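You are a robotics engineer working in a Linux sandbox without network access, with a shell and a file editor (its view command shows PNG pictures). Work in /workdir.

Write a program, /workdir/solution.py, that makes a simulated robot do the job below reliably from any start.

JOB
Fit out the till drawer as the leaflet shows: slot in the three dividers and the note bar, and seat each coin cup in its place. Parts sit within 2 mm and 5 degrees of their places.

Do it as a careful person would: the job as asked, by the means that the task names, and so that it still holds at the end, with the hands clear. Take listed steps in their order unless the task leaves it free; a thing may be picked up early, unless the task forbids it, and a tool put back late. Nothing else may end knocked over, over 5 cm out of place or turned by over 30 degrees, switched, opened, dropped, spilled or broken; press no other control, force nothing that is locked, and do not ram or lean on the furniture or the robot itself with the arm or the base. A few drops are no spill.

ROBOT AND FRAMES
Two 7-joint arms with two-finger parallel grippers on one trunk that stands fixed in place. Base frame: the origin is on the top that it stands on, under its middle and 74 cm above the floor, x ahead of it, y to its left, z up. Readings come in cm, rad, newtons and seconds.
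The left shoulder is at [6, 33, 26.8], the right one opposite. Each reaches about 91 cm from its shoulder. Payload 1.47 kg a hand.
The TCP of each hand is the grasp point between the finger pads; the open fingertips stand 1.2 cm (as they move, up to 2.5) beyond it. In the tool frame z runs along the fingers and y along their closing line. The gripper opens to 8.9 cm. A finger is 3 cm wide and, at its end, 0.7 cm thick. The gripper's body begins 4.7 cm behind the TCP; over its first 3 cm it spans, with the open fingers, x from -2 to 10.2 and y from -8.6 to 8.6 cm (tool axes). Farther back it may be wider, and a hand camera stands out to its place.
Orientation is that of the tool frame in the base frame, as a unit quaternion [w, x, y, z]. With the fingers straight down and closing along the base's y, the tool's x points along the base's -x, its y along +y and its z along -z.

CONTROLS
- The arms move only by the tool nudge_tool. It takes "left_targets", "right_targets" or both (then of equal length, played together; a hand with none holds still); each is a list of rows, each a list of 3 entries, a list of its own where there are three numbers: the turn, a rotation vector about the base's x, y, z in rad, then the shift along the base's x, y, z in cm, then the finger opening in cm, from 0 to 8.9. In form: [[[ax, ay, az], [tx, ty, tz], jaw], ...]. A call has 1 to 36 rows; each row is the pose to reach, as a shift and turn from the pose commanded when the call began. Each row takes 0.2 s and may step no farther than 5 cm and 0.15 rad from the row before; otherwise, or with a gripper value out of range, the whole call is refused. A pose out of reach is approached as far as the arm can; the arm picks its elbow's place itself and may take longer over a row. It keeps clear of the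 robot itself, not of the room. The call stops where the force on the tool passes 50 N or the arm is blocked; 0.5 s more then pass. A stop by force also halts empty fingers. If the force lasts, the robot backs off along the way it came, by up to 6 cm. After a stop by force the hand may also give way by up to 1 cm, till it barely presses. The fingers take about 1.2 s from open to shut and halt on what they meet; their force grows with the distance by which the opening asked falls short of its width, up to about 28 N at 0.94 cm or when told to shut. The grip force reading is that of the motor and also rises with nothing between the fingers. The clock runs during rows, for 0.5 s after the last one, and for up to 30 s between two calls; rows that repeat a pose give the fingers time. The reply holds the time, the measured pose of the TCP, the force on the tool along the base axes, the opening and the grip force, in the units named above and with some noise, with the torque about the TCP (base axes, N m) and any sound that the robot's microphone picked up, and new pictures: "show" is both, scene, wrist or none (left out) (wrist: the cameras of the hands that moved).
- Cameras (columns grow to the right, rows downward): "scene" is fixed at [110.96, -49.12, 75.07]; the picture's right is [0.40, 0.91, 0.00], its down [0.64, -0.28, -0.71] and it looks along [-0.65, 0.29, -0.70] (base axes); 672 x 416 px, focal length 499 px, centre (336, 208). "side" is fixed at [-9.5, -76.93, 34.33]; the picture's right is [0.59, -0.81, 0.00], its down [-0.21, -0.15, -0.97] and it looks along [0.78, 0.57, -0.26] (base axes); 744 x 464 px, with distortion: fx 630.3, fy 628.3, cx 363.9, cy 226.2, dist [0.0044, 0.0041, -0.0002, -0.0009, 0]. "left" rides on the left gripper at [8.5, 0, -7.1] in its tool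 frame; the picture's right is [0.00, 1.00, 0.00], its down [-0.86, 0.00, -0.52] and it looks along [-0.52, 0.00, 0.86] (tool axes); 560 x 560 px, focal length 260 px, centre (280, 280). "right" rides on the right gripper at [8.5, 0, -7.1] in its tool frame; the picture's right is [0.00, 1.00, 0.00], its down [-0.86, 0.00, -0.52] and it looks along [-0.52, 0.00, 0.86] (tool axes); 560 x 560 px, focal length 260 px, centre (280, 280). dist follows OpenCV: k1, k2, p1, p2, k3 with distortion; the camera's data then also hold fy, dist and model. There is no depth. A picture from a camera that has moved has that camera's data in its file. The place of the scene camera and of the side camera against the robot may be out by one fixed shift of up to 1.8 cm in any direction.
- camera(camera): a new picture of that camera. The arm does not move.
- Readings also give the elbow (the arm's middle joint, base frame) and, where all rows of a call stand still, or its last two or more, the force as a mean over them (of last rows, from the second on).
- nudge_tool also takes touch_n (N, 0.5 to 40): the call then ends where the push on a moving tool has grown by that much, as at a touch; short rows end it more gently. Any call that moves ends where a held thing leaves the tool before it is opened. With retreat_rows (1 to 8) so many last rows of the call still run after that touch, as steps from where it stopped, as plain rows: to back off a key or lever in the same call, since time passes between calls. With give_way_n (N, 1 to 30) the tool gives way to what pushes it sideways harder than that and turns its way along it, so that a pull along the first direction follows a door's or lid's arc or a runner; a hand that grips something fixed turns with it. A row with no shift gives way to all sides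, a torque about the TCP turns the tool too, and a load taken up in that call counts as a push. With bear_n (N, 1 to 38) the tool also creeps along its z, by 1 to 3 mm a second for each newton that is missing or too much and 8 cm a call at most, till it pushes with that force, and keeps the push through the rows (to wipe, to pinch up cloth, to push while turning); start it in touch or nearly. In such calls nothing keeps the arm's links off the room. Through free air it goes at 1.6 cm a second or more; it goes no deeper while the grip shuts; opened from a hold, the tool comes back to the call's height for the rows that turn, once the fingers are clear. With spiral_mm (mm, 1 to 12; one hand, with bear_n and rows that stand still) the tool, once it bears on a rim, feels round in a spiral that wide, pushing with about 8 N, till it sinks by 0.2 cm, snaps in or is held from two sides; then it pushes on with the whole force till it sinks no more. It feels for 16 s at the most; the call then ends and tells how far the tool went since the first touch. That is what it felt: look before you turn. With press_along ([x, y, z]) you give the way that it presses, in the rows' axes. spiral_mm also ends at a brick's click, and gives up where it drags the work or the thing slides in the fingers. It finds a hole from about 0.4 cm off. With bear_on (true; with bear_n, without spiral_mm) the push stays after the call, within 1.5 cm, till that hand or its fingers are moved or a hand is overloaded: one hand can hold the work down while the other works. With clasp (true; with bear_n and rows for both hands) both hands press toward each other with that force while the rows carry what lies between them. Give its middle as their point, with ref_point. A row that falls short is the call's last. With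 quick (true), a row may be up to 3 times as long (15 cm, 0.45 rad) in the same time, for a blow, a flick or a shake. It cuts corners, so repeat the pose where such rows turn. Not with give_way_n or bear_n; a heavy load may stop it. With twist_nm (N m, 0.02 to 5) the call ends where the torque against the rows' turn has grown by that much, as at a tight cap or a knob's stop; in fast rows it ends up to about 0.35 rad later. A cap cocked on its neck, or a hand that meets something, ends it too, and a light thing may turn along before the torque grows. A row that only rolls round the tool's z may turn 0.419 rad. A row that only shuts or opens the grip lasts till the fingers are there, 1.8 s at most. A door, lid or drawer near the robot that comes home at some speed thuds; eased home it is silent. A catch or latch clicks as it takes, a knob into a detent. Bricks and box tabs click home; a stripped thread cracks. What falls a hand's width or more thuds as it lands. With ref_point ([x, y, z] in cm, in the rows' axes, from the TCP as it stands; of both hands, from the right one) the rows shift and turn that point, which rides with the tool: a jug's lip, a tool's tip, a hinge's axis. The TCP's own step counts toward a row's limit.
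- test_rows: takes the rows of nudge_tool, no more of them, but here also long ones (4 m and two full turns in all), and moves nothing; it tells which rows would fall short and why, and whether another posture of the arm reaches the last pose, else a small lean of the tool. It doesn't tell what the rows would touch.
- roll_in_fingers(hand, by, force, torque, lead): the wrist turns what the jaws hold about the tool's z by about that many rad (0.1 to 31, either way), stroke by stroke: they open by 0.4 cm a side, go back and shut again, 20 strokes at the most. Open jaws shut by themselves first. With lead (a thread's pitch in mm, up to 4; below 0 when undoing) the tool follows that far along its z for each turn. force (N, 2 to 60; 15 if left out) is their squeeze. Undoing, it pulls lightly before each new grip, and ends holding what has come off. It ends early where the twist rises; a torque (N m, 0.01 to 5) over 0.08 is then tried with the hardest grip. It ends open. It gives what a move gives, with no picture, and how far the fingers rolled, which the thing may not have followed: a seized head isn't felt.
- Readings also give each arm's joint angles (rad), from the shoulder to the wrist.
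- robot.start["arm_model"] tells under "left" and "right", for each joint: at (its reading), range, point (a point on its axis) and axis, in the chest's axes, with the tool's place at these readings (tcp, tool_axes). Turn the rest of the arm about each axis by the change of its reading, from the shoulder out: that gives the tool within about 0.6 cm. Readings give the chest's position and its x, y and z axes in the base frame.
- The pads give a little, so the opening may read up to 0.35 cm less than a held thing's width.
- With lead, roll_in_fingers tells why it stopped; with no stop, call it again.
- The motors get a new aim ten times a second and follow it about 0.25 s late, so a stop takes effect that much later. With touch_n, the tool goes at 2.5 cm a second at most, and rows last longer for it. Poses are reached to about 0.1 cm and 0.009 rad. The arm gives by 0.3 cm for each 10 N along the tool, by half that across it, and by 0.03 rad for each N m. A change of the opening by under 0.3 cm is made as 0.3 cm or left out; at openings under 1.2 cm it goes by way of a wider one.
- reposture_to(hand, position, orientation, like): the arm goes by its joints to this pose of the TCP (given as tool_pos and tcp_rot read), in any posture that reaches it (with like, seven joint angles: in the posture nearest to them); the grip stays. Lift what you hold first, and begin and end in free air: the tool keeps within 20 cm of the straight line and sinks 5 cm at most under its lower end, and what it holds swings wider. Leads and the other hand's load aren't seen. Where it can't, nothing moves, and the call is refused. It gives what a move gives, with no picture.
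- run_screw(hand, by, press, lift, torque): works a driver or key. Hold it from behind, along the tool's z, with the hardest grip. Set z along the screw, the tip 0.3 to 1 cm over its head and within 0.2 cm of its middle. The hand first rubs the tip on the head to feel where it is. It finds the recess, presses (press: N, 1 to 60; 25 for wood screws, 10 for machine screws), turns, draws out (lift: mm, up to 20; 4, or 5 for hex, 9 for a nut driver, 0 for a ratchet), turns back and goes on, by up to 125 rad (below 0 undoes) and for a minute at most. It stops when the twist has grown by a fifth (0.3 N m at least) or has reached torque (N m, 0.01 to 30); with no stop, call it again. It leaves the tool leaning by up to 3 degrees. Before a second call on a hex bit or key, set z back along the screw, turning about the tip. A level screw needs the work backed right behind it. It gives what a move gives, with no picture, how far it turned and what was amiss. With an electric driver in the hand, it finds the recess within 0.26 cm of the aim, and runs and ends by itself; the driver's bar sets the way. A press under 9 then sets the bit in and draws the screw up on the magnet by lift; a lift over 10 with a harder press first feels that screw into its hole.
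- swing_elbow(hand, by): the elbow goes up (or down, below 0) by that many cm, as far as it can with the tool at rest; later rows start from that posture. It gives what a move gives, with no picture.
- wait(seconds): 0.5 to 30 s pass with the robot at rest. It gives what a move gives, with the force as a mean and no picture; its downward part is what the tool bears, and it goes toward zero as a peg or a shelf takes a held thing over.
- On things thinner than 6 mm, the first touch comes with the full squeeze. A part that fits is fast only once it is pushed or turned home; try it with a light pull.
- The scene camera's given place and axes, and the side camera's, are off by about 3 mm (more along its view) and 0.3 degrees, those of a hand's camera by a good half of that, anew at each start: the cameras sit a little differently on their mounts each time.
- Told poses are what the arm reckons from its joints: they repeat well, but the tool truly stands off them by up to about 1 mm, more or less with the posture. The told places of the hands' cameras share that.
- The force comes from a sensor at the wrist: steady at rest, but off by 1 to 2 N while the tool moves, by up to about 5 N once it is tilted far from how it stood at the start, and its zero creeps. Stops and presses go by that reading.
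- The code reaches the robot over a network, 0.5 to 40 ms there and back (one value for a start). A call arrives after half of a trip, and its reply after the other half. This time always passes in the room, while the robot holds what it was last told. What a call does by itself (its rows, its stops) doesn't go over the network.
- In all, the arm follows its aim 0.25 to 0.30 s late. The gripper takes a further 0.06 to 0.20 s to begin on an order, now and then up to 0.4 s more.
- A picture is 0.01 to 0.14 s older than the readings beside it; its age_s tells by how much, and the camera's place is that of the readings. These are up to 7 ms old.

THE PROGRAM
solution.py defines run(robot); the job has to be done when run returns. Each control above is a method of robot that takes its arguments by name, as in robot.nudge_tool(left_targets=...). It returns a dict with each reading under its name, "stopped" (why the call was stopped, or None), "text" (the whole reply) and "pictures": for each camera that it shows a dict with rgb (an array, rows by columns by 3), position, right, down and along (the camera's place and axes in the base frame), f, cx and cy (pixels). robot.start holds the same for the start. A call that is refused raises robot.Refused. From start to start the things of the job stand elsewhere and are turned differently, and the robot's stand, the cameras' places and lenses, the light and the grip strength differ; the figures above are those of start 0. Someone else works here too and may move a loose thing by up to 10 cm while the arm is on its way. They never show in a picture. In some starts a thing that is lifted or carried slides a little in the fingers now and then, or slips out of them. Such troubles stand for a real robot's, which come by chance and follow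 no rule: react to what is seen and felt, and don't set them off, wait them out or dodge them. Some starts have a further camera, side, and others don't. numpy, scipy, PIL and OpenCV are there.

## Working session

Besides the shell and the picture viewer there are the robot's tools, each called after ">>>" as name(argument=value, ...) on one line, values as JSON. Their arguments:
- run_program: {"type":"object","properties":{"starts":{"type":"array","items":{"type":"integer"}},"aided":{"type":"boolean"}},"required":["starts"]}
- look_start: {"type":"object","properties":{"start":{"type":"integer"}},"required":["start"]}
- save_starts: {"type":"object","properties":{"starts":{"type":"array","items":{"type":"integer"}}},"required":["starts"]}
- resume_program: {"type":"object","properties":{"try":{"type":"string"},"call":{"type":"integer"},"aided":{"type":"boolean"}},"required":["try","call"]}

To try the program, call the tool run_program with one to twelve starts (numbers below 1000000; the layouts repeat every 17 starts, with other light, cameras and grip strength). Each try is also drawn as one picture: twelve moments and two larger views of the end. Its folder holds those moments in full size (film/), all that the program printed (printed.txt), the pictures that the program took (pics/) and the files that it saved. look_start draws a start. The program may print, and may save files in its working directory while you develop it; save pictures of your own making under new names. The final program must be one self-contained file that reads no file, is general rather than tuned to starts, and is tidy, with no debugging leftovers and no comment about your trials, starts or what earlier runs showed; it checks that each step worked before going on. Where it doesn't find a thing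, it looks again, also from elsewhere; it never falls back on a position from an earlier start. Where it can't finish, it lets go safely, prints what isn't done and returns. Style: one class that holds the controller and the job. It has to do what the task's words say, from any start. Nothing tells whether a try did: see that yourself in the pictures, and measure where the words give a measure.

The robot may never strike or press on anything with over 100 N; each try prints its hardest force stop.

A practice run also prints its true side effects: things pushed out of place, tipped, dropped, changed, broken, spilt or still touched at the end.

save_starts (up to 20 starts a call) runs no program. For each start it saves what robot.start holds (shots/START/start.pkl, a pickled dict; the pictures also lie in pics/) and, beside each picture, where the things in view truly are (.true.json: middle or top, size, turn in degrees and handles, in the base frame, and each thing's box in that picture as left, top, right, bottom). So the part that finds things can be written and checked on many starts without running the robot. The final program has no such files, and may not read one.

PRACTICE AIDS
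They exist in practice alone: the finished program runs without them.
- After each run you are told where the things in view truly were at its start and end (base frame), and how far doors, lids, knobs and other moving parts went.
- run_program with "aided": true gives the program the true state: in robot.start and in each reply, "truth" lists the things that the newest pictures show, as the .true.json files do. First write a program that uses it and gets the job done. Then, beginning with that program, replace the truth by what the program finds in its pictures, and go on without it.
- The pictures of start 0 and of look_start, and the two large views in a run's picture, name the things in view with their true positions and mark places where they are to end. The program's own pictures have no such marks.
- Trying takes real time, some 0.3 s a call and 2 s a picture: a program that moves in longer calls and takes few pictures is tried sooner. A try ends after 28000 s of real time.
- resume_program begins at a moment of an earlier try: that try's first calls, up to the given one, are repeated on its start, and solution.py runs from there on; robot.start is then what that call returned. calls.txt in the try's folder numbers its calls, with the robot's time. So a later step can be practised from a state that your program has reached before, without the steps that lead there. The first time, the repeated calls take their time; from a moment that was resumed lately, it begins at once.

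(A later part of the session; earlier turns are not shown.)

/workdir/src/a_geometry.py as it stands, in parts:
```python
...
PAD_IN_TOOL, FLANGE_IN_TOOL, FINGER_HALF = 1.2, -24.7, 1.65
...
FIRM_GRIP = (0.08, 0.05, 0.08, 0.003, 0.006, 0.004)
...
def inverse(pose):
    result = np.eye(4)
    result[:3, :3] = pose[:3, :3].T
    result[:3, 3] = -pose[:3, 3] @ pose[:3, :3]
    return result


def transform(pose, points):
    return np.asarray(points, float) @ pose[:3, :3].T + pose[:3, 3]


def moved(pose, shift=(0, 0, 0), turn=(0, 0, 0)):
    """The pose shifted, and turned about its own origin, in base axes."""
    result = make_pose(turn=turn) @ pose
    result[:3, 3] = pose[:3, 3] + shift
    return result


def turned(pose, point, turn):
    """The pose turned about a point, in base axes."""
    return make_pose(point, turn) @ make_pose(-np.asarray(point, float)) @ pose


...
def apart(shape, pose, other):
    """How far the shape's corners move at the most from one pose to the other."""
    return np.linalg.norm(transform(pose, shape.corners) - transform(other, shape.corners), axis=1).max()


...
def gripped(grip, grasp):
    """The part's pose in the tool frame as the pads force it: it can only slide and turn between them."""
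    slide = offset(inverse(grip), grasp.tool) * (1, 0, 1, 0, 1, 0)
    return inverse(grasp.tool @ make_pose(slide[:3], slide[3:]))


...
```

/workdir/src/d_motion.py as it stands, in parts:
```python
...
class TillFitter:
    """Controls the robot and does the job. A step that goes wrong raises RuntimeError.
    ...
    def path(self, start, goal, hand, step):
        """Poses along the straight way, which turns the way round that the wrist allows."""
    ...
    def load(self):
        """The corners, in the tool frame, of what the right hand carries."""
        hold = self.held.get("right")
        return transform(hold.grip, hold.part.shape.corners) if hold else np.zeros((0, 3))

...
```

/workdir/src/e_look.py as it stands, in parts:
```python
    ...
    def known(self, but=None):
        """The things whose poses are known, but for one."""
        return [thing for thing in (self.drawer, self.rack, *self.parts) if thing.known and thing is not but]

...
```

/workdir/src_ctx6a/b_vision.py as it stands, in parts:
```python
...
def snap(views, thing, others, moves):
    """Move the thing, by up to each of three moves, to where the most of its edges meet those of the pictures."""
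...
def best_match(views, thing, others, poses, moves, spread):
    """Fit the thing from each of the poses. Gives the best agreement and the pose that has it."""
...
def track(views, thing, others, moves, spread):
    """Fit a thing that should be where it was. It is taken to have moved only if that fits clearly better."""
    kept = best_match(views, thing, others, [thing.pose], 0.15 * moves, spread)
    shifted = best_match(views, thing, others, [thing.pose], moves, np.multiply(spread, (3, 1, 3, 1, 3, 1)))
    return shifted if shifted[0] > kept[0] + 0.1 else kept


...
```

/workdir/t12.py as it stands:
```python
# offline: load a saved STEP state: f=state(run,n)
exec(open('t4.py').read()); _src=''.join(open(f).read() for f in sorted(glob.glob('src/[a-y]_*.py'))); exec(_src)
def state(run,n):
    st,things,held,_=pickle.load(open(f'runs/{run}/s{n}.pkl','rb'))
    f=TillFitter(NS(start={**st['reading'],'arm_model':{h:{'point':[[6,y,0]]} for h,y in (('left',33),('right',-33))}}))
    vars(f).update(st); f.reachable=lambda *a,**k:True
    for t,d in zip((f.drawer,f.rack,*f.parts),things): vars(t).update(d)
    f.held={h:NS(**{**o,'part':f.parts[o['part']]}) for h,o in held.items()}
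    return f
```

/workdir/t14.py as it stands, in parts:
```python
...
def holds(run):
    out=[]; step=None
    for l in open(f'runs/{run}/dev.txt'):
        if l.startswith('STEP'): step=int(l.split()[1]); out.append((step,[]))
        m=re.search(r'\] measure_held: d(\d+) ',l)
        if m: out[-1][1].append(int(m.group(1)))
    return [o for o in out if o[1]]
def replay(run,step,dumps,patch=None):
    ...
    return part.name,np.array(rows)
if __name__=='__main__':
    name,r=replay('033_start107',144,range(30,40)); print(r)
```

View /workdir/v/b.jpg

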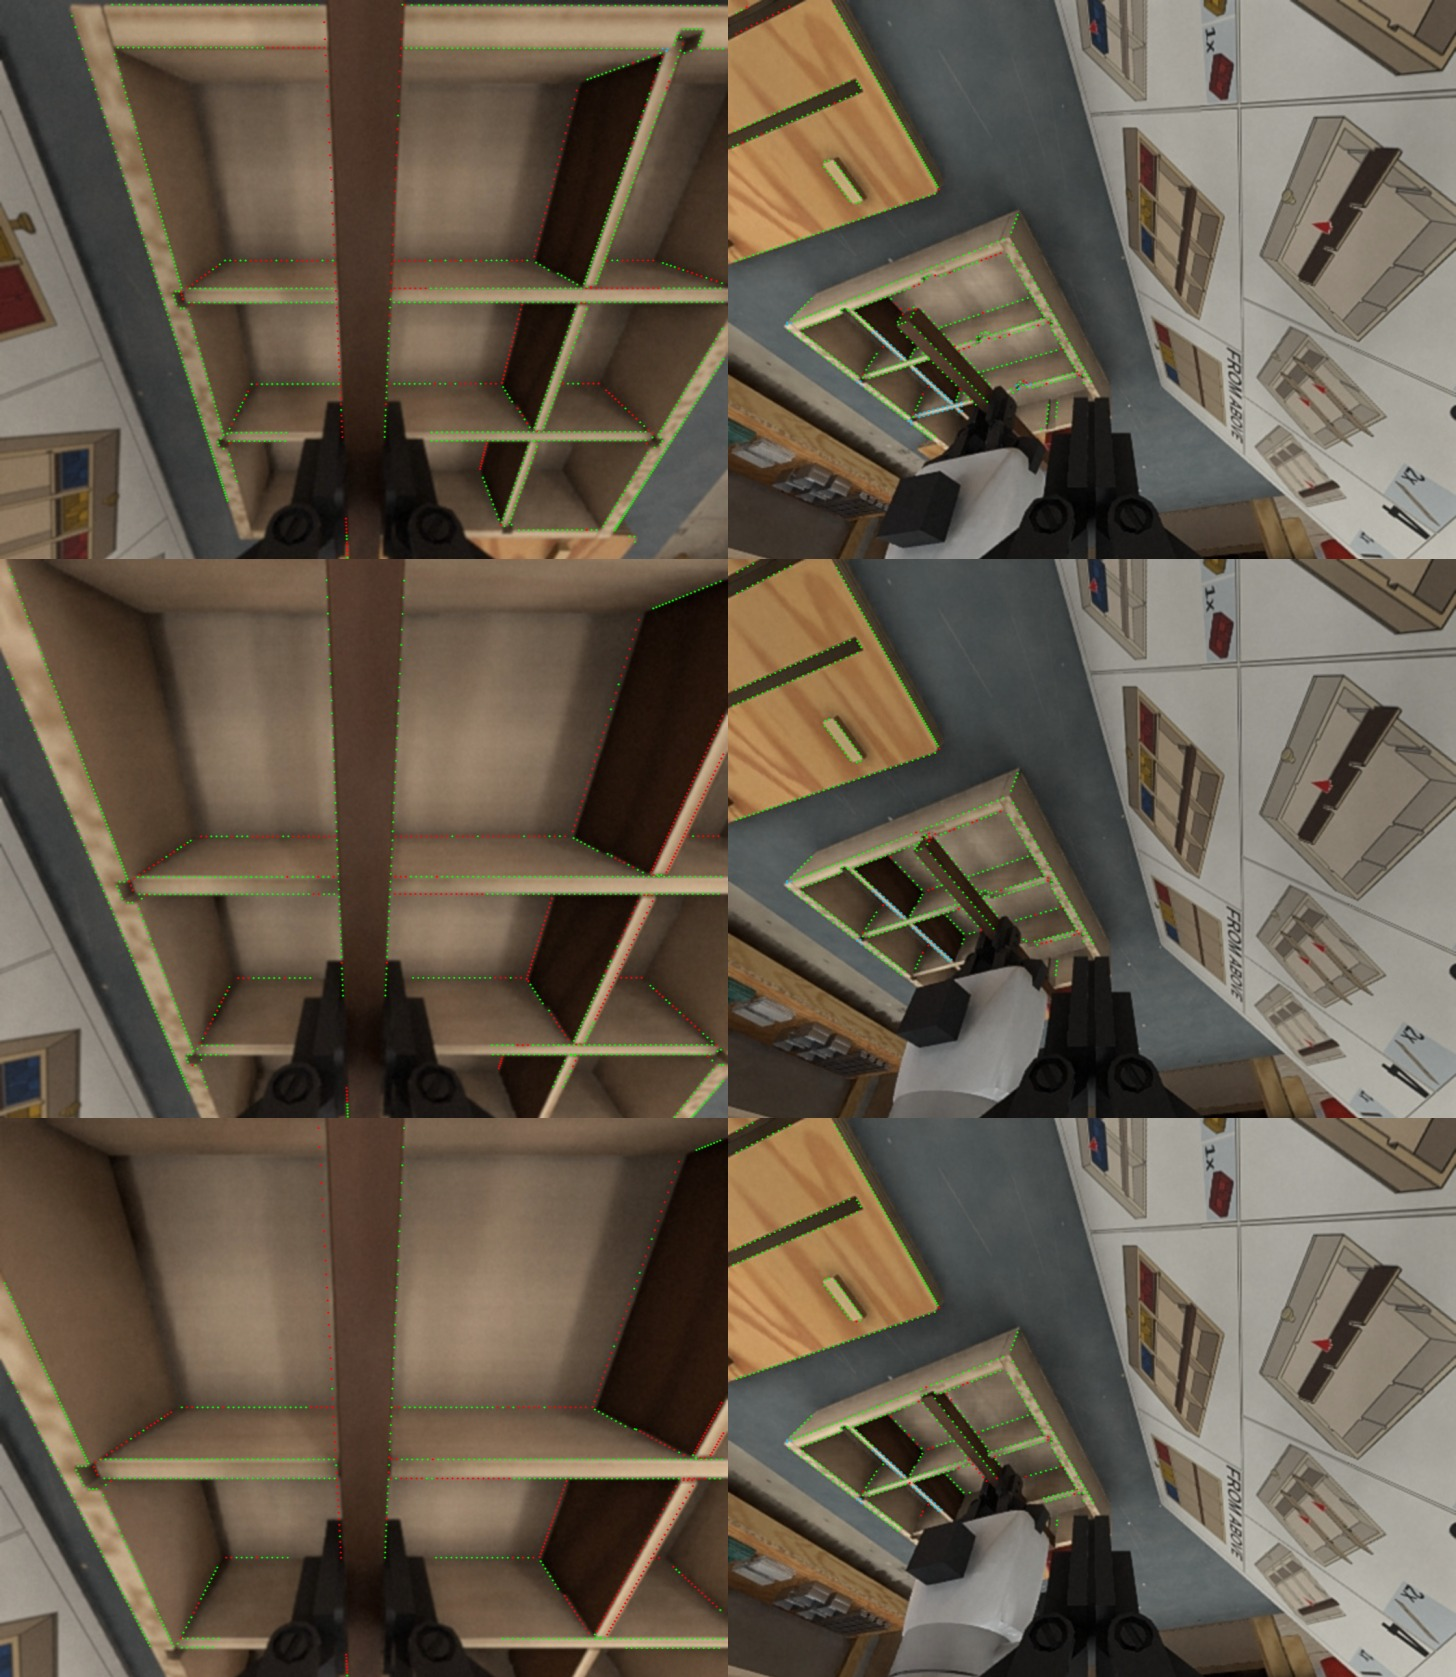

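```bash
cd /workdir; cp -r src src_ctx7a; cat > t15.py <<'E'
# t15.py TAG [glob]: replay all holds with the present sources, save rows
exec(open('t14.py').read().split("if __name__")[0])
import os
cv2.setNumThreads(1)
tag=sys.argv[1]; out={}
if len(sys.argv)>3: exec(open(sys.argv[3]).read())
for d in sorted(glob.glob('runs/'+sys.argv[2])):
    run=os.path.basename(d)
    for step,dumps in holds(run):
        try: out[run,step]=replay(run,step,dumps[:10])
        except Exception as e: print(run,step,repr(e))
pickle.dump(out,open(f'data/rep_{tag}.pkl','wb'))
E
cat > t16.py <<'E'
import pickle,sys,numpy as np
np.set_printoptions(precision=2,suppress=True,linewidth=160)
for tag in sys.argv[1:]:
    o=pickle.load(open(f'data/rep_{tag}.pkl','rb')); print('==',tag)
    for kind in ('coin d','note d','bar','cup'):
        rs=[r for n,r in o.values() if kind in n and len(r)>1]
        sp=np.array([np.nanmax(r[:,:4],0)-np.nanmin(r[:,:4],0) for r in rs])
        ag=np.concatenate([r[:,4] for r in rs]); last=np.array([r[-1,7] for r in rs])
        print(f'{kind:7s} n{len(rs)} spread mean',sp.mean(0),'max',sp.max(0),f'ag {np.nanmean(ag):.2f} low {np.mean(~(ag>.65)):.2f} lastz {np.nanmean(last):.2f} sd {np.nanstd(last):.2f} max {np.nanmax(last):.2f}')
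E
cat > var1.py <<'E'
def refit_held(self, views, hand="right", doubt=False):
        hold, tool, others = self.held[hand], self.tool(hand), self.known()
        part, pad = hold.part, transform(tool, (0, 0, PAD_IN_TOOL))
        across, closing, along = tool[:3, :3].T
        slides = np.array([(*0.6 * across, 0, 0, 0), (*0.6 * along, 0, 0, 0), (0, 0, 0, *0.07 * closing)])
        sways = np.array([(*0.15 * closing, 0, 0, 0), (0, 0, 0, *0.006 * along), (0, 0, 0, *0.006 * across)])
        part.pose = tool @ hold.first_grip
        snap(views, part, others, sways)
        score, pose = track(views, part, others, slides, FIRM_GRIP)
        if score < 0.65 or doubt:
            slips = [*product([0], (-1, 0, 1, 2), np.arange(-4, 5) * 0.13), *product((-1.2, 1.2), (-1, 0, 1), [0])]
            starts = [moved(turned(part.pose, pad, pitch * closing), x * across + z * along) for x, z, pitch in slips]
            slid = best_match(views, part, others, starts, slides, np.multiply(FIRM_GRIP, (3, 1, 3, 1, 5, 1)))
            score, pose = slid if slid[0] > max(score + (0.05 if doubt else 0.15), 0.55) else (score, pose)
        if hand == "left":
            hold.first_grip = inverse(tool) @ pose
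        elif apart(part.shape, pose, part.pose) > 0.3:
            hold.first_grip = gripped(inverse(tool) @ pose, hold.grasp)
        part.pose, hold.grip = pose, inverse(tool) @ pose
        return score
TillFitter.refit_held=refit_held
E
export OMP_NUM_THREADS=1 OPENBLAS_NUM_THREADS=1
(time python t15.py base '033_*') 2>&1 | tail -5 &
(time python t15.py v1 '033_*' var1.py) 2>&1 | tail -5; wait; python t16.py base v1
```

```text
real	1m38.632s
user	1m36.969s
sys	0m0.683s

real	2m24.976s
user	2m22.814s
sys	0m1.363s
== base
coin d  n12 spread mean [ 0.81  0.31  1.07 10.59] max [ 1.19  0.62  2.66 18.06] ag 0.76 low 0.25 lastz 0.20 sd 0.63 max 0.98
note d  n24 spread mean [ 1.16  0.43  1.33 11.71] max [ 6.35  0.73  5.57 48.7 ] ag 0.68 low 0.32 lastz 1.90 sd 10.81 max 53.60
bar     n14 spread mean [ 1.9   0.34  2.04 20.84] max [ 5.31  0.68 14.4  91.85] ag 0.73 low 0.37 lastz -0.26 sd 1.83 max 3.87
cup     n36 spread mean [ 1.63  0.44  1.01 27.13] max [ 12.1    1.41   4.76 106.23] ag 0.82 low 0.06 lastz 1.72 sd 6.58 max 40.56
== v1
coin d  n12 spread mean [0.78 0.51 0.74 9.26] max [ 1.33  0.96  1.59 19.02] ag 0.79 low 0.12 lastz -0.04 sd 0.55 max 0.99
note d  n24 spread mean [0.77 0.67 0.99 8.18] max [ 2.98  1.27  5.13 28.34] ag 0.72 low 0.22 lastz 1.85 sd 10.85 max 53.73
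bar     n14 spread mean [ 1.83  0.51  1.43 16.19] max [ 4.74  1.16  6.21 37.48] ag 0.82 low 0.04 lastz -0.39 sd 0.36 max 0.50
cup     n36 spread mean [ 1.39  0.45  0.79 21.82] max [ 17.27   1.06   6.23 106.9 ] ag 0.82 low 0.04 lastz 1.80 sd 6.62 max 40.74
```

```bash
cd /workdir; export OMP_NUM_THREADS=1 OPENBLAS_NUM_THREADS=1
sed 's/(0, 0, 0, \*0.006 \* along), (0, 0, 0, \*0.006 \* across)/(0,0,0,0,0,0),(0,0,0,0,0,0)/' var1.py > var2.py
sed 's/(0, 0, 0, \*0.006 \* along), (0, 0, 0, \*0.006 \* across)/(0,0,0,0,0,0),(0,0,0,0,0,0)/; s/snap(views, part/snap(views[:1], part/' var1.py > var3.py
python t15.py v2 '033_*' var2.py & python t15.py v3 '033_*' var3.py; wait; python t16.py v2 v3
python - <<'E'
import pickle,numpy as np
np.set_printoptions(precision=2,suppress=True,linewidth=160)
o={t:pickle.load(open(f'data/rep_{t}.pkl','rb')) for t in ('base','v1','v3')}
for k,(n,r) in o['v3'].items():
    if max(np.ptp(o[t][k][1][:,[0,2]],axis=0).max() for t in o)>4 or abs(r[-1,7])>1.5:
        print(k,n); print(np.hstack([o[t][k][1][:,[0,1,2,3,4,7]] for t in o]))
E
```

```text
== v2
coin d  n12 spread mean [ 0.93  0.37  1.17 12.39] max [ 1.85  0.58  2.93 24.67] ag 0.80 low 0.18 lastz -0.26 sd 1.15 max 1.77
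note d  n24 spread mean [ 0.76  0.45  1.22 11.75] max [ 3.12  0.95  5.65 31.42] ag 0.72 low 0.24 lastz 1.98 sd 10.75 max 53.35
bar     n14 spread mean [ 2.04  0.42  1.18 14.33] max [ 5.62  0.93  2.34 23.27] ag 0.84 low 0.02 lastz -0.49 sd 0.47 max 0.50
cup     n36 spread mean [ 1.89  0.46  0.73 23.02] max [17.32  2.85  3.75 79.7 ] ag 0.83 low 0.04 lastz 1.81 sd 6.61 max 40.70
== v3
coin d  n12 spread mean [ 0.94  0.39  1.11 12.02] max [ 1.83  0.59  2.93 24.19] ag 0.80 low 0.14 lastz -0.15 sd 1.16 max 1.77
note d  n24 spread mean [ 0.76  0.47  1.46 13.77] max [ 3.12  1.1   6.03 51.26] ag 0.71 low 0.26 lastz 2.00 sd 10.85 max 53.85
bar     n14 spread mean [ 2.04  0.4   1.17 14.19] max [ 5.62  0.93  2.34 23.27] ag 0.84 low 0.02 lastz -0.49 sd 0.47 max 0.50
cup     n36 spread mean [ 1.89  0.46  0.73 23.02] max [17.32  2.85  3.75 79.7 ] ag 0.83 low 0.04 lastz 1.81 sd 6.61 max 40.70
('033_start102', 26) coin divider
[[  6.3    0.85  40.93   5.12   0.7   90.53   6.32   0.77  40.93   5.22   0.71  90.52   6.35   1.02  40.91   4.99   0.72  90.54]
 [  6.5    1.02  41.15   1.38   0.59  54.04   7.18   1.52  41.47  -4.46   0.75  53.61   7.14   1.23  41.49  -4.18   0.76  53.59]
 [  7.02   0.73  40.11  -4.11   0.62  41.53   6.89   0.62  41.09   1.33   0.75  40.68   5.35   0.99  39.45 -19.2    0.82  42.65]
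 [  7.2    0.72  39.35  -9.12   0.8    0.77   6.08   0.91  41.16  14.56   0.82  -0.44   6.02   0.73  39.18 -16.97   0.79   1.77]]
('033_start102', 87) second note divider
[[-13.86   0.54  42.86  17.06   0.68  87.99 -14.45   0.47  47.72  -9.03   0.74  83.29 -14.24   0.68  43.05  12.72   0.54  87.68]
 [-14.5    0.24  47.97 -14.68   0.77  53.   -14.71   0.51  47.37 -16.36   0.71  53.47 -14.62   0.54  47.33 -13.1    0.71  53.54]
 [-14.46   0.26  48.01 -13.64   0.69  47.7  -14.45   0.4   47.9  -12.15   0.69  47.8  -14.44   0.38  47.96 -12.62   0.71  47.74]
 [-14.37   0.27  48.11 -13.25   0.73  48.22 -14.55   0.56  47.47 -13.8    0.66  48.74 -14.4    0.36  48.15 -14.78   0.74  48.17]
 [-14.59   0.21  47.45  -7.41   0.74  61.03 -14.46   0.46  47.4   -2.29   0.69  61.12 -14.55   0.26  47.66  -7.71   0.74  60.85]
 [-14.53   0.15  48.14 -10.7    0.75  60.26 -14.5    0.36  47.76  -6.23   0.73  60.62 -14.55   0.38  47.64  -7.43   0.73  60.71]
 [-14.16   0.26  48.03 -13.38   0.78  53.52 -14.09   0.06  47.95  -9.75   0.76  53.62 -14.26   0.62  47.35 -10.87   0.65  54.11]
 [-14.44   0.07  48.05 -14.5    0.73  41.13 -14.61   0.3   47.48 -15.98   0.65  41.6  -14.5    0.38  47.45 -11.89   0.65  41.67]
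 [-14.46   0.11  48.43  -7.3    0.85  -0.49 -14.41   0.26  48.38  -4.87   0.86  -0.43 -14.33   0.32  48.3   -1.34   0.87  -0.33]]
('033_start104', 220) yellow cup
[[ -0.62  -0.64  37.98  24.67   0.8   89.46   0.24  -0.47  38.3    3.3    0.68  89.13  -0.6   -0.65  37.97  24.47   0.8   89.47]
 [ -0.06  -0.59  38.25  13.94   0.81  54.18   0.08  -0.66  38.29   9.92   0.74  54.14  -0.03  -0.59  38.25  13.31   0.8   54.18]
 [  0.79  -0.54  38.74 -14.96   0.71  40.56   0.05  -0.54  38.36   5.13   0.76  40.93   0.05  -0.54  38.36   5.13   0.76  40.93]
 [ -5.66   0.33  36.03 -32.88   0.77   3.06   1.09  -0.81  38.65 -17.03   0.76   0.52   1.02  -1.01  38.71 -17.31   0.72   0.45]
 [ -5.91   0.42  36.32 -33.36   0.59   3.03   0.72  -0.87  38.54  -8.07   0.66   0.83 -12.81  -0.82  37.64  62.39   0.84   1.67]]
('033_start104', 265) blue cup
[[ -0.61   0.67  38.96  13.15   0.88  88.42  -0.55   0.49  38.89  13.11   0.88  88.48  -0.61   0.67  38.95  13.29   0.87  88.43]
 [ -0.72   0.6   38.8   13.98   0.91  54.23  -0.7    0.43  38.74  14.51   0.92  54.29  -0.71   0.61  38.79  14.13   0.91  54.25]
 [ -0.03   0.89  39.06   0.95   0.83  40.72  -0.33   0.91  38.9    9.08   0.85  40.88  -0.33   0.91  38.9    9.08   0.85  40.88]
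 [  4.47  -0.52  36.47   0.3    0.62   3.41  -0.35   0.89  39.63 -14.04   0.77   0.21  -0.86   0.82  39.55  -3.28   0.77   0.28]
 [  3.87  -0.39  36.94   0.67   0.52   2.82  -0.26   0.75  39.7  -13.16   0.7    0.04  -0.28   0.8   39.65 -13.27   0.74   0.08]
 [ -1.07   0.55  38.66  17.88   0.87  58.32  -0.97   0.38  38.71  14.58   0.91  58.27  -0.98   0.57  38.75  14.02   0.88  58.23]
 [ -1.1    0.42  38.99  17.66   0.89  58.02  -1.01   0.45  39.05  14.4    0.89  57.96  -1.01   0.45  39.05  14.4    0.89  57.96]
 [ -0.86   0.8   38.72  17.37   0.93  54.43  -0.76   0.82  38.81  13.73   0.93  54.35  -0.76   0.82  38.81  13.73   0.93  54.35]
 [ -0.29   0.54  38.71  10.6    0.9   40.81   0.06   0.51  38.83   2.04   0.91  40.69   0.09   0.56  38.85   1.43   0.9   40.68]
 [ -1.21   0.55  39.32   7.05   0.76   0.4   -0.73   0.51  39.39  -3.78   0.79   0.34  -0.74   0.55  39.41  -4.05   0.82   0.32]]
('033_start106', 210) yellow cup
[[ -0.02   0.73  38.95   8.74   0.76  88.66   1.7    0.73  39.32 -20.05   0.74  88.28   1.69   0.78  39.31 -21.7    0.72  88.29]
 [  0.35   0.7   38.72   7.32   0.82  54.01   0.33   0.78  38.71   7.54   0.77  54.02   0.53   0.7   38.64   7.03   0.8   54.09]
 [ -0.21   0.58  38.24  31.99   0.76  41.44   0.62   0.67  38.82   3.73   0.77  40.87   0.72   0.6   38.79   4.21   0.78  40.89]
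 [-10.03  -0.52  34.48  77.55   0.73   4.77   1.52   0.76  38.95 -17.83   0.66   0.41   1.6    0.69  38.93 -18.13   0.69   0.43]
 [ -9.96  -0.01  36.46  42.84   0.67   2.77   1.78   0.58  38.77 -17.09   0.66   0.57  -9.83   0.65  38.53   6.54   0.71   0.7 ]
 [ -9.38   0.12  37.41  53.42   0.58   1.88   1.82   0.46  38.98 -18.29   0.67   0.3    2.35   0.46  38.99 -28.57   0.73   0.28]
 [  0.44   0.48  38.76  15.18   0.79  58.83   0.88   0.41  38.82   3.41   0.73  58.78   1.81   0.47  39.22 -19.68   0.71  58.37]
 [  0.42   0.61  38.94  15.07   0.75  58.62   0.52   0.74  39.05   7.26   0.79  58.51   2.04   0.6   39.5  -26.24   0.75  58.05]
 [  0.45   0.25  38.66  15.01   0.79  53.78   0.69   0.32  38.76   6.94   0.84  53.69   1.89   0.23  39.18 -19.55   0.7   53.29]
 [  2.07   0.55  38.98 -28.67   0.76  40.56   1.5    0.52  38.79 -16.16   0.73  40.74   1.63   0.55  38.83 -18.72   0.74  40.7 ]]
('033_start107', 91) second note divider
[[ 10.83   0.34  50.05  71.78   0.51  81.29  13.04   0.4   52.29  22.62   0.67  78.53  12.43  -0.52  47.14 -25.36   0.43  83.6 ]
 [ 12.02   0.23  51.83  39.1    0.56  51.81  12.88   0.11  52.48  22.15   0.59  51.    12.92  -0.59  48.45 -13.2    0.42  54.91]
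 [ 12.67   0.49  52.88  23.55   0.59  53.55  12.76   0.76  52.88  21.66   0.58  53.53  12.7    0.51  52.9   22.45   0.59  53.52]
 [ 12.85   0.43  52.54  25.08   0.59  53.72  13.04   0.38  52.31  23.24   0.56  53.91  12.9    0.46  52.48  24.01   0.57  53.78]
 [ 12.93   0.22  52.14  25.28   0.61  41.34  13.06   0.03  52.02  24.06   0.6   41.43  12.87   0.18  52.26  24.75   0.51  41.23]
 [ 12.3    0.34  51.15  49.48   0.76   1.92  13.18   0.12  52.54  23.33   0.87   0.42  12.62   0.39  53.17  25.91   0.83  -0.1 ]
 [ 11.41   0.28  51.09  60.97   0.74   2.18  13.15   0.37  52.62  23.92   0.88   0.3   12.86   0.37  52.95  25.37   0.87   0.03]
 [ 12.89   0.18  52.75  24.96   0.59  58.6   13.19  -0.03  52.4   22.2    0.58  58.87  13.08   0.17  52.53  22.69   0.58  58.77]
 [ 12.89   0.15  52.96  24.65   0.6   58.36  13.32  -0.1   52.48  21.7    0.6   58.73  12.94   0.16  52.93  23.76   0.6   58.37]
 [ 12.8    0.26  52.74  23.07   0.54  53.6   12.96   0.06  52.56  22.51   0.55  53.73  13.11  -0.32  52.39  21.65   0.44  53.85]]
('033_start107', 144) note bar
[[  1.12   0.97  21.67   7.89   0.38  52.44   1.16   1.33  22.21  10.18   0.81  51.93   1.39   1.18  21.61   2.68   0.79  52.52]
 [ -1.64   0.77  21.96  12.06   0.87  16.68  -1.42   0.94  22.73  13.46   0.87  15.98  -1.48   0.83  22.76  13.35   0.87  15.94]
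 [ -2.54   0.48  22.03   8.53   0.41   3.99  -2.28   1.18  23.17   9.32   0.77   2.87  -2.28   1.18  23.17   9.32   0.77   2.87]
 [ -1.85   0.7   21.85   8.62   0.82   0.26  -1.71   1.02  22.34   8.89   0.79  -0.25  -1.69   0.91  22.39   8.65   0.79  -0.3 ]
 [ -2.23   1.    21.72  10.06   0.41  21.38  -2.1    1.08  21.72   3.63   0.77  21.39   1.95   1.35  22.4    3.65   0.79  20.8 ]
 [  2.08   0.84  20.09 -14.34   0.44  23.05   1.95   1.22  22.68   4.62   0.8   20.51   1.61   1.21  22.42  10.18   0.79  20.75]
 [  1.89   0.76  19.56 -21.74   0.61  16.8    2.32   1.6   22.82  -6.35   0.71  13.62   1.68   1.07  22.49   2.16   0.8   13.97]
 [ -2.11   0.49  19.41 -18.     0.6    3.72   2.47   1.19  23.28   3.05   0.76  -0.17   2.02   1.1   23.01   9.81   0.76   0.1 ]
 [ -3.23   0.43  20.42  -5.19   0.21   2.06   1.46   1.46  22.36  10.24   0.72   0.03   1.84   1.77  23.65  11.45   0.74  -1.19]
 [ -1.26   0.58  20.13 -25.45   0.54   1.51   1.38   1.2   22.33  -7.14   0.75  -0.7    1.46   1.13  22.56  -7.7    0.77  -0.9 ]]
('033_start107', 223) note bar
[[  1.55   0.9   19.     1.69   0.57  52.26   1.63   1.29  22.65  24.96   0.83  48.7    1.68   1.37  22.52  23.94   0.86  48.83]
 [  1.54   0.77  18.86   0.53   0.44  16.93   1.17   1.53  22.91  32.17   0.7   13.01   1.17   1.38  22.75  31.34   0.69  13.16]
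 [  1.46   0.62  18.75   1.65   0.53   4.06   1.26   1.16  22.9   30.73   0.65   0.03   1.01   1.19  22.68  32.27   0.71   0.3 ]
 [  1.51   0.37  18.96   1.38   0.58   2.56   1.64   0.9   22.79  21.99   0.67  -1.1   -2.65   0.65  21.23  20.08   0.82   0.4 ]
 [  1.37   0.23  14.46 -33.69   0.29   6.04  -1.13   1.68  21.93   3.15   0.77  -1.22  -2.96   1.44  22.24  29.85   0.78  -1.51]
 [  1.67   0.67  18.65  -8.91   0.58  14.78  -1.27   1.47  22.13  14.22   0.79  11.41  -3.93   0.95  21.48  20.54   0.85  12.02]
 [  1.67   0.62  18.08 -16.43   0.62  15.4    0.9    0.79  21.45  15.36   0.85  12.11  -1.68   0.93  21.16  13.18   0.85  12.41]
 [  1.48   0.91  19.38   1.1    0.6   14.93  -1.32   1.02  21.23  16.17   0.78  13.18  -2.08   1.06  20.99  19.35   0.77  13.43]
 [ -1.77   0.59  28.86  47.21   0.47  -6.51   1.39   1.59  21.46   4.98   0.8    0.87  -3.16   1.45  22.    20.47   0.62   0.46]
 [  0.13   0.3   26.58  58.16   0.53  -4.84  -1.7    0.98  21.74  -5.32   0.72  -0.23  -3.08   0.61  21.25  10.7    0.84   0.25]]
('033_start107', 302) note bar
[[  1.67   0.45  17.93 -40.81   0.53  51.94   1.43   0.53  18.46 -31.73   0.52  51.41   2.15   1.12  22.84  -6.3    0.81  47.11]
 [  1.73   0.59  18.24 -38.74   0.54  17.39   1.91   1.43  23.7    0.36   0.77  12.09   1.64   1.22  23.3    1.92   0.82  12.46]
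 [  1.78   0.36  18.22 -38.17   0.51   5.74   2.01   1.48  23.58  -2.38   0.8    0.52   1.63   1.07  23.26   1.76   0.77   0.87]
 [  1.05   0.37  18.66 -46.3    0.52   3.76   1.67   1.65  24.35 -13.66   0.7   -1.79   1.52   1.2   23.31 -20.87   0.69  -0.75]
 [  1.1    0.38  18.62 -45.68   0.47   3.69   1.59   1.6   24.06 -13.72   0.69  -1.63   1.67   1.22  23.24 -20.27   0.69  -0.83]
 [  1.05   0.65  18.56 -48.33   0.51  23.08   1.3    1.48  23.67  -4.97   0.71  18.07   1.36   1.3   23.28 -10.96   0.68  18.44]
 [  1.22   0.58  18.54 -47.76   0.52  23.05   1.78   1.53  23.51 -16.45   0.71  18.16   1.58   1.21  22.92 -19.43   0.8   18.76]
 [  1.69   0.26  18.97 -47.95   0.57  16.63   1.73   0.94  23.81 -15.15   0.7   11.97   1.71   0.91  24.29 -11.3    0.76  11.51]
 [  1.18   0.35  18.68 -47.26   0.46   4.37   1.8    1.68  24.67 -14.38   0.71  -1.47   1.54   1.09  23.29 -19.93   0.64  -0.14]
 [  1.     0.21  18.88 -47.49   0.47   3.87   1.28   1.21  23.67 -16.84   0.57  -0.83   1.49   1.2   23.71 -21.34   0.65  -0.89]]
('033_start109', 149) red cup
[[  4.96  -0.41  37.86  -7.55   0.77  89.98   5.24  -0.37  37.87 -15.52   0.72  89.92   5.29  -0.43  37.9  -15.04   0.75  89.87]
 [  4.67  -0.8   37.56 -12.25   0.82  53.87   4.97  -0.79  37.64 -22.37   0.74  53.73   4.83  -0.86  37.68 -19.6    0.8   53.72]
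 [  5.69  -0.61  37.4  -23.72   0.76  40.7    4.86  -0.58  37.34  -7.71   0.74  40.93   5.27  -0.62  37.38 -15.42   0.79  40.8 ]
 [  5.55  -0.33  37.66 -17.69   0.71   0.82 -12.03  -0.34  40.07  56.04   0.77   2.09 -12.03  -0.34  40.07  56.04   0.77   2.09]]
('033_start109', 194) blue cup
[[ -3.61   0.38  37.73  13.63   0.82  89.73  -3.61   0.34  37.77  13.89   0.9   89.69  -3.68   0.41  37.6   20.84   0.89  89.85]
 [ -3.47   0.8   38.01   9.49   0.85  54.01  -3.44   1.01  37.98   9.08   0.85  54.04  -3.46   0.83  37.99   9.24   0.86  54.03]
 [ -3.71   0.59  38.09  11.5    0.82  40.9   -3.65   0.74  38.    10.13   0.79  41.01  -4.09   0.64  37.75  25.62   0.9   41.16]
 [ -6.48  -0.32  33.67  51.06   0.77   4.32  -3.84   1.06  38.26   9.37   0.77   0.39  -3.85   0.89  38.28   9.52   0.78   0.36]
 [ -6.44  -0.29  33.71  51.22   0.73   4.26  -3.86   0.89  38.25   9.24   0.74   0.35  -3.86   0.89  38.25   9.24   0.74   0.35]
 [ -2.92   0.62  37.86   0.17   0.77  58.75  -3.26   0.85  38.26  -2.21   0.81  58.29  -3.35   0.79  38.23   6.05   0.87  58.3 ]
 [ -2.72   0.5   37.54   5.06   0.64  59.16  -3.08   0.99  38.49  -2.24   0.78  58.18  -3.09   0.8   38.51  -2.05   0.8   58.16]
 [ -3.25   0.67  38.34  -2.55   0.81  54.11  -3.47   0.64  38.27   6.22   0.84  54.13  -3.43   0.68  38.32   5.93   0.87  54.09]
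 [ -4.09   0.66  37.6   32.44   0.87  40.26  -4.08   0.73  37.56  30.88   0.82  40.32  -3.91   0.7   37.66  27.26   0.88  40.22]
 [ -2.89   0.46  38.43 -11.41   0.79   0.14  -3.6    0.58  38.11  20.93   0.76   0.3   -3.39   0.46  38.21  16.68   0.76   0.24]]
('033_start110', 25) coin divider
[[-12.56  -0.32  41.75  10.44   0.87  90.52 -12.54  -0.37  41.6   11.67   0.84  90.69 -12.56  -0.32  41.75  10.44   0.87  90.52]
 [-12.78   0.08  41.88  10.26   0.9   53.97 -12.79   0.37  41.96   8.22   0.92  53.92 -12.78   0.08  41.88  10.26   0.9   53.97]
 [-12.48  -0.16  41.78   8.87   0.9   41.5  -12.44  -0.08  41.77   8.48   0.85  41.51 -12.49  -0.19  41.74   9.15   0.92  41.53]
 [-11.77  -0.2   41.21   9.78   0.87   0.41 -11.7   -0.12  41.2    9.03   0.87   0.45 -12.67  -0.32  44.67  -6.5    0.91  -3.15]]
('033_start110', 84) second note divider
[[-11.8    0.46  42.17   4.44   0.55  89.31 -11.8    0.2   42.27   0.71   0.66  89.21 -12.18   1.01  41.09   5.39   0.66  90.16]
 [-12.25   0.26  42.18  -0.73   0.69  53.61 -12.39   0.58  41.65  -0.04   0.56  54.04 -12.39   0.58  41.65  -0.04   0.56  54.04]
 [-12.56  -0.02  41.72  -0.53   0.65  41.19 -12.52  -0.32  41.86  -0.71   0.69  41.08 -12.67   0.39  41.29  -0.49   0.69  41.54]
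 [-12.23   0.17  42.13   2.9    0.63  -0.5   -9.54   0.32  46.78  27.63   0.89  -3.71  -9.55   0.31  46.74  27.92   0.91  -3.67]]
('033_start112', 93) first note divider
[[ 9.38  0.4  43.13 -4.01  0.47 89.59  9.21  0.67 43.33 -3.57  0.57 89.4   9.38  0.4  43.13 -4.01  0.47 89.59]
 [ 9.44  0.69 44.02  3.22  0.47 52.9   9.38  0.74 42.97 -4.6   0.49 53.72  9.38  0.74 42.97 -4.6   0.49 53.72]
 [ 9.37  0.68 43.45  0.33  0.44 41.84  9.49  0.92 43.27 -0.45  0.49 41.93  9.26  0.72 43.53  0.39  0.45 41.81]
 [ 3.09  0.18 47.81 33.22  0.86 -2.78  9.33  0.29 42.93  1.96  0.66  0.13  9.28  0.61 42.97  2.17  0.63  0.1 ]]
('033_start112', 292) red cup
[[  0.91  -0.26  38.85 -17.71   0.72  88.83   0.9   -0.44  38.85 -17.86   0.66  88.83   0.72  -0.28  38.76  -7.16   0.68  88.92]
 [ -0.19   0.    40.82  11.51   0.73  51.67  -0.2   -0.15  40.81  11.62   0.73  51.67  -0.19   0.    40.82  11.51   0.73  51.66]
 [ -0.4    0.03  41.09  22.31   0.75  54.16  -1.41  -0.81  43.15  17.31   0.59  52.14   1.24   1.39  37.28  49.9    0.63  58.04]
 [ -0.46   0.15  41.08  13.66   0.71  40.67  -0.98   0.01  40.99  27.73   0.73  40.74   1.03   1.57  37.07  49.82   0.57  44.75]
 [ -1.23  -0.05  41.07  22.37   0.56   0.36  -7.12  -1.05  36.93  89.05   0.52   4.35   0.94  -1.28  37.78  40.26   0.43   3.69]]
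```

```bash
cd /workdir; export OMP_NUM_THREADS=1 OPENBLAS_NUM_THREADS=1
cat > t16.py <<'E'
import pickle,sys,numpy as np,warnings
warnings.simplefilter('ignore')
np.set_printoptions(precision=2,suppress=True,linewidth=160)
for tag in sys.argv[1:]:
    o=pickle.load(open(f'data/rep_{tag}.pkl','rb')); print('==',tag)
    for kind in ('coin d','note d','bar','cup'):
        rs=[r for n,r in o.values() if kind in n and len(r)>2]
        dev=np.concatenate([np.abs(r[:,:4]-np.nanmedian(r[:,:4],0)) for r in rs])
        ag=np.concatenate([r[:,4] for r in rs]); z=np.concatenate([r[:,7] for r in rs]); z=z[z<(7 if kind!='bar' else 2.5)]
        print(f'{kind:7s} n{len(dev)} dev',np.nanmean(dev,0),'outl',np.sum((dev[:,0]>4)|(dev[:,2]>1.5)),'nan',np.isnan(ag).sum(),f'ag {np.nanmean(ag):.2f} down n{len(z)} med|z| {np.median(np.abs(z)):.2f} >1.5: {np.sum(z>1.5)} <-1.5: {np.sum(z<-1.5)}')
E
sed 's/if score < 0.65 or doubt:/if score < (0.65 if top_of(part) > FITTED_TOP + 0.5 else 0.45) or doubt:/' var1.py > var4.py
(python t15.py baseB '0[23][29]_*'; python t15.py v4 '033_*' var4.py; python t15.py v4B '0[23][29]_*' var4.py) > /tmp/a.log 2>&1 &
python t15.py v1B '0[23][29]_*' var1.py > /tmp/b.log 2>&1; wait; cat /tmp/a.log /tmp/b.log | cut -c1-100 | sort | uniq -c | sort -rn | head -5; python t16.py base v1 v3 v4 baseB v1B v4B
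```

```text
== base
coin d  n56 dev [0.29 0.1  0.34 3.6 ] outl 2 nan 0 ag 0.76 down n15 med|z| 0.78 >1.5: 1 <-1.5: 0
note d  n116 dev [0.32 0.13 0.38 3.77] outl 5 nan 0 ag 0.68 down n25 med|z| 0.42 >1.5: 2 <-1.5: 2
bar     n83 dev [0.62 0.11 0.62 7.1 ] outl 5 nan 0 ag 0.73 down n17 med|z| 0.94 >1.5: 3 <-1.5: 2
cup     n168 dev [0.64 0.15 0.33 8.68] outl 11 nan 0 ag 0.82 down n43 med|z| 0.63 >1.5: 9 <-1.5: 0
== v1
coin d  n56 dev [0.26 0.16 0.24 2.98] outl 0 nan 0 ag 0.79 down n15 med|z| 0.46 >1.5: 0 <-1.5: 0
note d  n116 dev [0.21 0.19 0.28 2.46] outl 2 nan 0 ag 0.72 down n25 med|z| 0.36 >1.5: 0 <-1.5: 1
bar     n83 dev [0.61 0.16 0.38 4.84] outl 2 nan 0 ag 0.82 down n26 med|z| 0.55 >1.5: 1 <-1.5: 2
cup     n168 dev [0.38 0.14 0.23 6.72] outl 4 nan 0 ag 0.82 down n43 med|z| 0.53 >1.5: 2 <-1.5: 0
== v3
coin d  n56 dev [0.28 0.12 0.36 3.96] outl 1 nan 0 ag 0.80 down n15 med|z| 0.61 >1.5: 1 <-1.5: 1
note d  n116 dev [0.23 0.16 0.41 4.14] outl 4 nan 0 ag 0.71 down n25 med|z| 0.33 >1.5: 0 <-1.5: 1
bar     n83 dev [0.68 0.12 0.32 4.6 ] outl 2 nan 0 ag 0.84 down n26 med|z| 0.54 >1.5: 1 <-1.5: 1
cup     n168 dev [0.48 0.14 0.22 7.02] outl 4 nan 0 ag 0.83 down n43 med|z| 0.48 >1.5: 3 <-1.5: 0
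== v4
coin d  n56 dev [0.26 0.16 0.24 2.98] outl 0 nan 0 ag 0.79 down n15 med|z| 0.46 >1.5: 0 <-1.5: 0
note d  n116 dev [0.21 0.19 0.28 2.46] outl 2 nan 0 ag 0.72 down n25 med|z| 0.36 >1.5: 0 <-1.5: 1
bar     n83 dev [0.61 0.16 0.38 4.84] outl 2 nan 0 ag 0.82 down n26 med|z| 0.55 >1.5: 1 <-1.5: 2
cup     n168 dev [0.29 0.14 0.22 6.36] outl 3 nan 0 ag 0.82 down n43 med|z| 0.53 >1.5: 1 <-1.5: 0
== baseB
coin d  n89 dev [0.35 0.11 0.39 3.68] outl 4 nan 0 ag 0.76 down n22 med|z| 0.58 >1.5: 1 <-1.5: 1
note d  n166 dev [0.29 0.13 0.37 3.09] outl 6 nan 0 ag 0.70 down n42 med|z| 0.33 >1.5: 0 <-1.5: 2
bar     n93 dev [0.86 0.13 0.6  5.83] outl 13 nan 0 ag 0.83 down n21 med|z| 0.77 >1.5: 1 <-1.5: 2
cup     n257 dev [ 0.5   0.13  0.44 10.44] outl 14 nan 0 ag 0.83 down n61 med|z| 0.64 >1.5: 5 <-1.5: 1
== v1B
coin d  n89 dev [0.22 0.18 0.31 3.21] outl 3 nan 0 ag 0.82 down n22 med|z| 0.57 >1.5: 0 <-1.5: 0
note d  n166 dev [0.3  0.21 0.31 3.09] outl 3 nan 0 ag 0.72 down n42 med|z| 0.36 >1.5: 1 <-1.5: 2
bar     n93 dev [0.46 0.12 0.26 5.74] outl 2 nan 0 ag 0.87 down n21 med|z| 0.38 >1.5: 1 <-1.5: 0
cup     n257 dev [ 0.55  0.2   0.62 11.73] outl 27 nan 0 ag 0.82 down n61 med|z| 0.60 >1.5: 7 <-1.5: 3
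== v4B
coin d  n89 dev [0.22 0.18 0.31 3.21] outl 3 nan 0 ag 0.82 down n22 med|z| 0.57 >1.5: 0 <-1.5: 0
note d  n166 dev [0.3  0.21 0.31 3.09] outl 3 nan 0 ag 0.72 down n42 med|z| 0.36 >1.5: 1 <-1.5: 2
bar     n93 dev [0.46 0.12 0.26 5.74] outl 2 nan 0 ag 0.87 down n21 med|z| 0.38 >1.5: 1 <-1.5: 0
cup     n257 dev [0.48 0.2  0.58 9.69] outl 26 nan 0 ag 0.82 down n61 med|z| 0.59 >1.5: 7 <-1.5: 2
```

```bash
cd /workdir; python - <<'E'
import pickle,numpy as np,warnings
warnings.simplefilter('ignore')
np.set_printoptions(precision=1,suppress=True,linewidth=160)
o={t:pickle.load(open(f'data/rep_{t}.pkl','rb')) for t in ('baseB','v4B')}
for k,(n,r) in o['v4B'].items():
    if 'cup' in n and len(r)>2:
        c=[]
        for t in o:
            q=o[t][k][1]; dev=np.abs(q[:,:4]-np.nanmedian(q[:,:4],0)); c.append(np.sum((dev[:,0]>4)|(dev[:,2]>1.5)))
        if max(c)>0:
            print(k,n,c); print(np.hstack([o[t][k][1][:,[0,1,2,3,4,7]]*[1,1,1,1,100,1] for t in o]))
E
```

```text
('022_start14', 239) blue cup [np.int64(1), np.int64(0)]
[[ -2.9   0.2  40.1  30.7  66.8  88.5  -2.2   0.8  38.2  43.1  81.6  90.4]
 [ -1.8   0.7  38.6  33.6  86.1  54.8  -1.2   0.7  39.    9.9  73.1  54.4]
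 [ -1.9   0.4  39.5  26.2  72.2  53.2  -0.9   0.8  38.9   8.4  73.3  53.8]
 [  0.4  -0.3  36.   29.8  71.9  43.8  -0.7   1.1  39.2   7.8  90.1  40.5]
 [ -0.2   0.6  39.4 -11.   82.2   0.6  -0.5   0.8  39.3  -4.3  75.    0.7]]
('022_start7', 166) red cup [np.int64(1), np.int64(0)]
[[   3.8   -0.8   39.2    3.2   85.6   90.2    3.6   -0.9   39.2    4.3   87.7   90.3]
 [   4.2   -0.5   39.3   -2.9   76.3   53.9    4.2   -0.6   39.3   -4.    76.    53.9]
 [   4.7   -0.6   39.   -17.4   88.4   40.9    4.    -0.7   39.    -3.6   86.7   41.1]
 [  21.4   -0.    49.7 -538.5   87.8  -13.5    4.8    0.    38.9  -14.2   54.5    0.4]]
('029_start11', 209) yellow cup [np.int64(0), np.int64(1)]
[[ 0.7  0.4 43.  31.  81.5 84.9 -0.9 -1.  46.5 14.1 63.2 81.5]
 [ 0.7  0.6 43.1 29.6 91.2 54.  -0.9 -0.7 46.6 14.1 65.2 50.5]
 [ 0.8  0.3 43.4 21.5 84.3 40.9 -1.   1.5 46.7 11.5 56.8 37.5]
 [ 1.1  0.6 42.9 29.4 62.   1.3  4.3 -0.6 40.7 16.2 56.   3.6]]
('029_start11', 345) blue cup [np.int64(1), np.int64(0)]
[[ -2.3  -0.3  38.1  33.9  86.   90.1  -2.2  -0.2  38.1  32.3  79.   90.1]
 [  1.3  -0.   38.3 -40.9  73.5  52.9  -1.8  -0.2  37.8  23.8  79.6  53.2]
 [ -1.8  -0.2  37.7  23.   82.8  53.5  -1.8  -0.1  37.7  22.7  80.7  53.5]
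 [ -1.2  -0.4  38.6   6.1  70.9  40.4  -1.2  -0.3  38.6   6.   69.3  40.4]
 [-11.9  -0.3  38.   29.9  72.9   0.9  -0.9  -0.2  38.6  -7.9  65.9   0.6]]
('029_start13', 784) red cup [np.int64(2), np.int64(2)]
[[  0.2  -0.   38.6  22.4  80.9  89.8   0.1  -0.2  38.6  22.9  84.7  89.8]
 [  0.8   0.1  38.7   9.4  82.1  54.6   0.7  -0.1  38.6  15.6  89.7  54.7]
 [  0.6   0.3  38.5  10.2  81.1  54.3   0.5   0.2  38.4  15.7  86.5  54.4]
 [  0.5   0.3  41.7   2.5  81.9  37.7   4.9   1.5  39.4 -43.4  58.5  40. ]
 [ -0.1   0.1  42.3   1.3  42.6   0.5   5.8   1.3  39.4 -42.4  46.2   3.5]]
('029_start9', 294) blue cup [np.int64(0), np.int64(2)]
[[-19.8   0.5  43.3 -24.9  88.8  87.  -19.8   0.2  43.3 -25.   88.3  87. ]
 [-19.8   0.2  43.  -18.3  92.9  54.3 -19.8   0.1  43.  -18.4  91.8  52.9]
 [-20.1   0.2  43.3  -7.4  91.4  53.4 -19.7   0.   43.4 -18.7  92.4  53.5]
 [-19.9   0.3  43.  -10.6  94.3  40.8 -18.   -0.7  40.4 -13.8  73.7  44.1]
 [-19.7   0.1  43.6 -18.   93.8   0.5 -18.1   0.9  41.4 -15.   46.9   3.2]]
('032_start14', 299) yellow cup [np.int64(2), np.int64(10)]
[[ -1.4   0.3  39.5  15.6  70.8  88.6  -0.6   0.7  38.3  13.9  76.1  89.7]
 [ -1.2   0.6  38.5  20.5  88.9  55.5  -1.3   0.5  38.   31.9  89.2  56. ]
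 [  0.1   0.4  39.2  -7.7  79.4  40.5  -0.6   0.7  38.6   4.1  76.6  41.1]
 [  1.2  -0.6  39.8  15.3  82.4   3.7   1.3  -0.7  39.8  14.8  82.4   3.8]
 [  1.3  -0.6  39.8  15.3  79.7   3.7   1.3  -0.7  39.7  14.9  82.4   3.8]
 [ -1.7   0.7  41.5  27.1  84.9  57.7  -3.2  -0.7  45.1   6.8  79.1  54.2]
 [ -1.6   0.7  41.7  27.1  84.2  57.7  -3.2  -0.4  45.3   6.4  82.   54. ]
 [ -1.7   0.3  41.9  25.6  87.1  53.5  -3.4  -1.   45.3  11.3  77.   50.1]
 [ -1.8   0.3  41.9  26.7  86.3  41.1  -3.8  -1.1  45.2  17.7  66.5  37.7]
 [  3.    0.2  41.4 -44.6  62.3   2.   -4.4  -0.6  45.6  -3.8  68.9  -2.4]]
('032_start14', 385) blue cup [np.int64(7), np.int64(10)]
[[ -1.8   0.4  37.9  27.8  81.5  90.5  -1.4   0.6  38.3  10.   76.1  90.2]
 [ -0.9   0.7  38.7  11.6  84.3  53.5  -0.8   0.8  38.5   9.7  85.5  53.6]
 [ -0.5   0.8  38.7   6.1  88.4  40.7  -0.6   1.   38.5   8.4  86.9  40.9]
 [  2.5   0.1  42.1 -44.8  54.5   2.2  -0.6  -0.6  40.1   5.5  63.1   4.1]
 [  2.    0.1  42.6 -45.5  57.9   1.8   1.   -1.3  39.1   9.   29.6   5.2]
 [ -0.9   0.8  42.2  14.9  85.   60.5  -2.5  -0.5  46.   -7.7  74.6  56.7]
 [  0.4  -0.2  40.2  23.2  72.   62.6  -2.6  -0.4  46.3  -3.3  74.1  56.5]
 [ -0.3   0.4  49.5  -4.3  87.4  44.1   1.3   1.7  46.   13.8  60.6  47.7]
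 [ -1.4   0.9  49.3  11.2  82.9  54.6  -0.1  -0.4  46.2  32.9  68.2  57.6]
 [ -0.8   0.8  49.5   1.5  82.7  50.5   0.9  -0.5  46.   14.4  67.1  54. ]]
('032_start25', 182) red cup [np.int64(0), np.int64(1)]
[[  5.4  -0.1  37.9   9.7  76.   89.3   5.4  -0.1  37.9   9.7  76.   89.3]
 [  5.6   0.2  37.8   7.7  77.3  53.8   5.6   0.2  37.8   7.7  77.3  53.8]
 [  6.5  -0.2  38.1 -10.4  82.5  40.3   6.4  -0.4  38.1 -10.   82.5  40.3]
 [  5.6   0.1  38.9 -10.7  53.9   0.1  -4.5   1.   63.3 589.7  75.  -22.1]]
```

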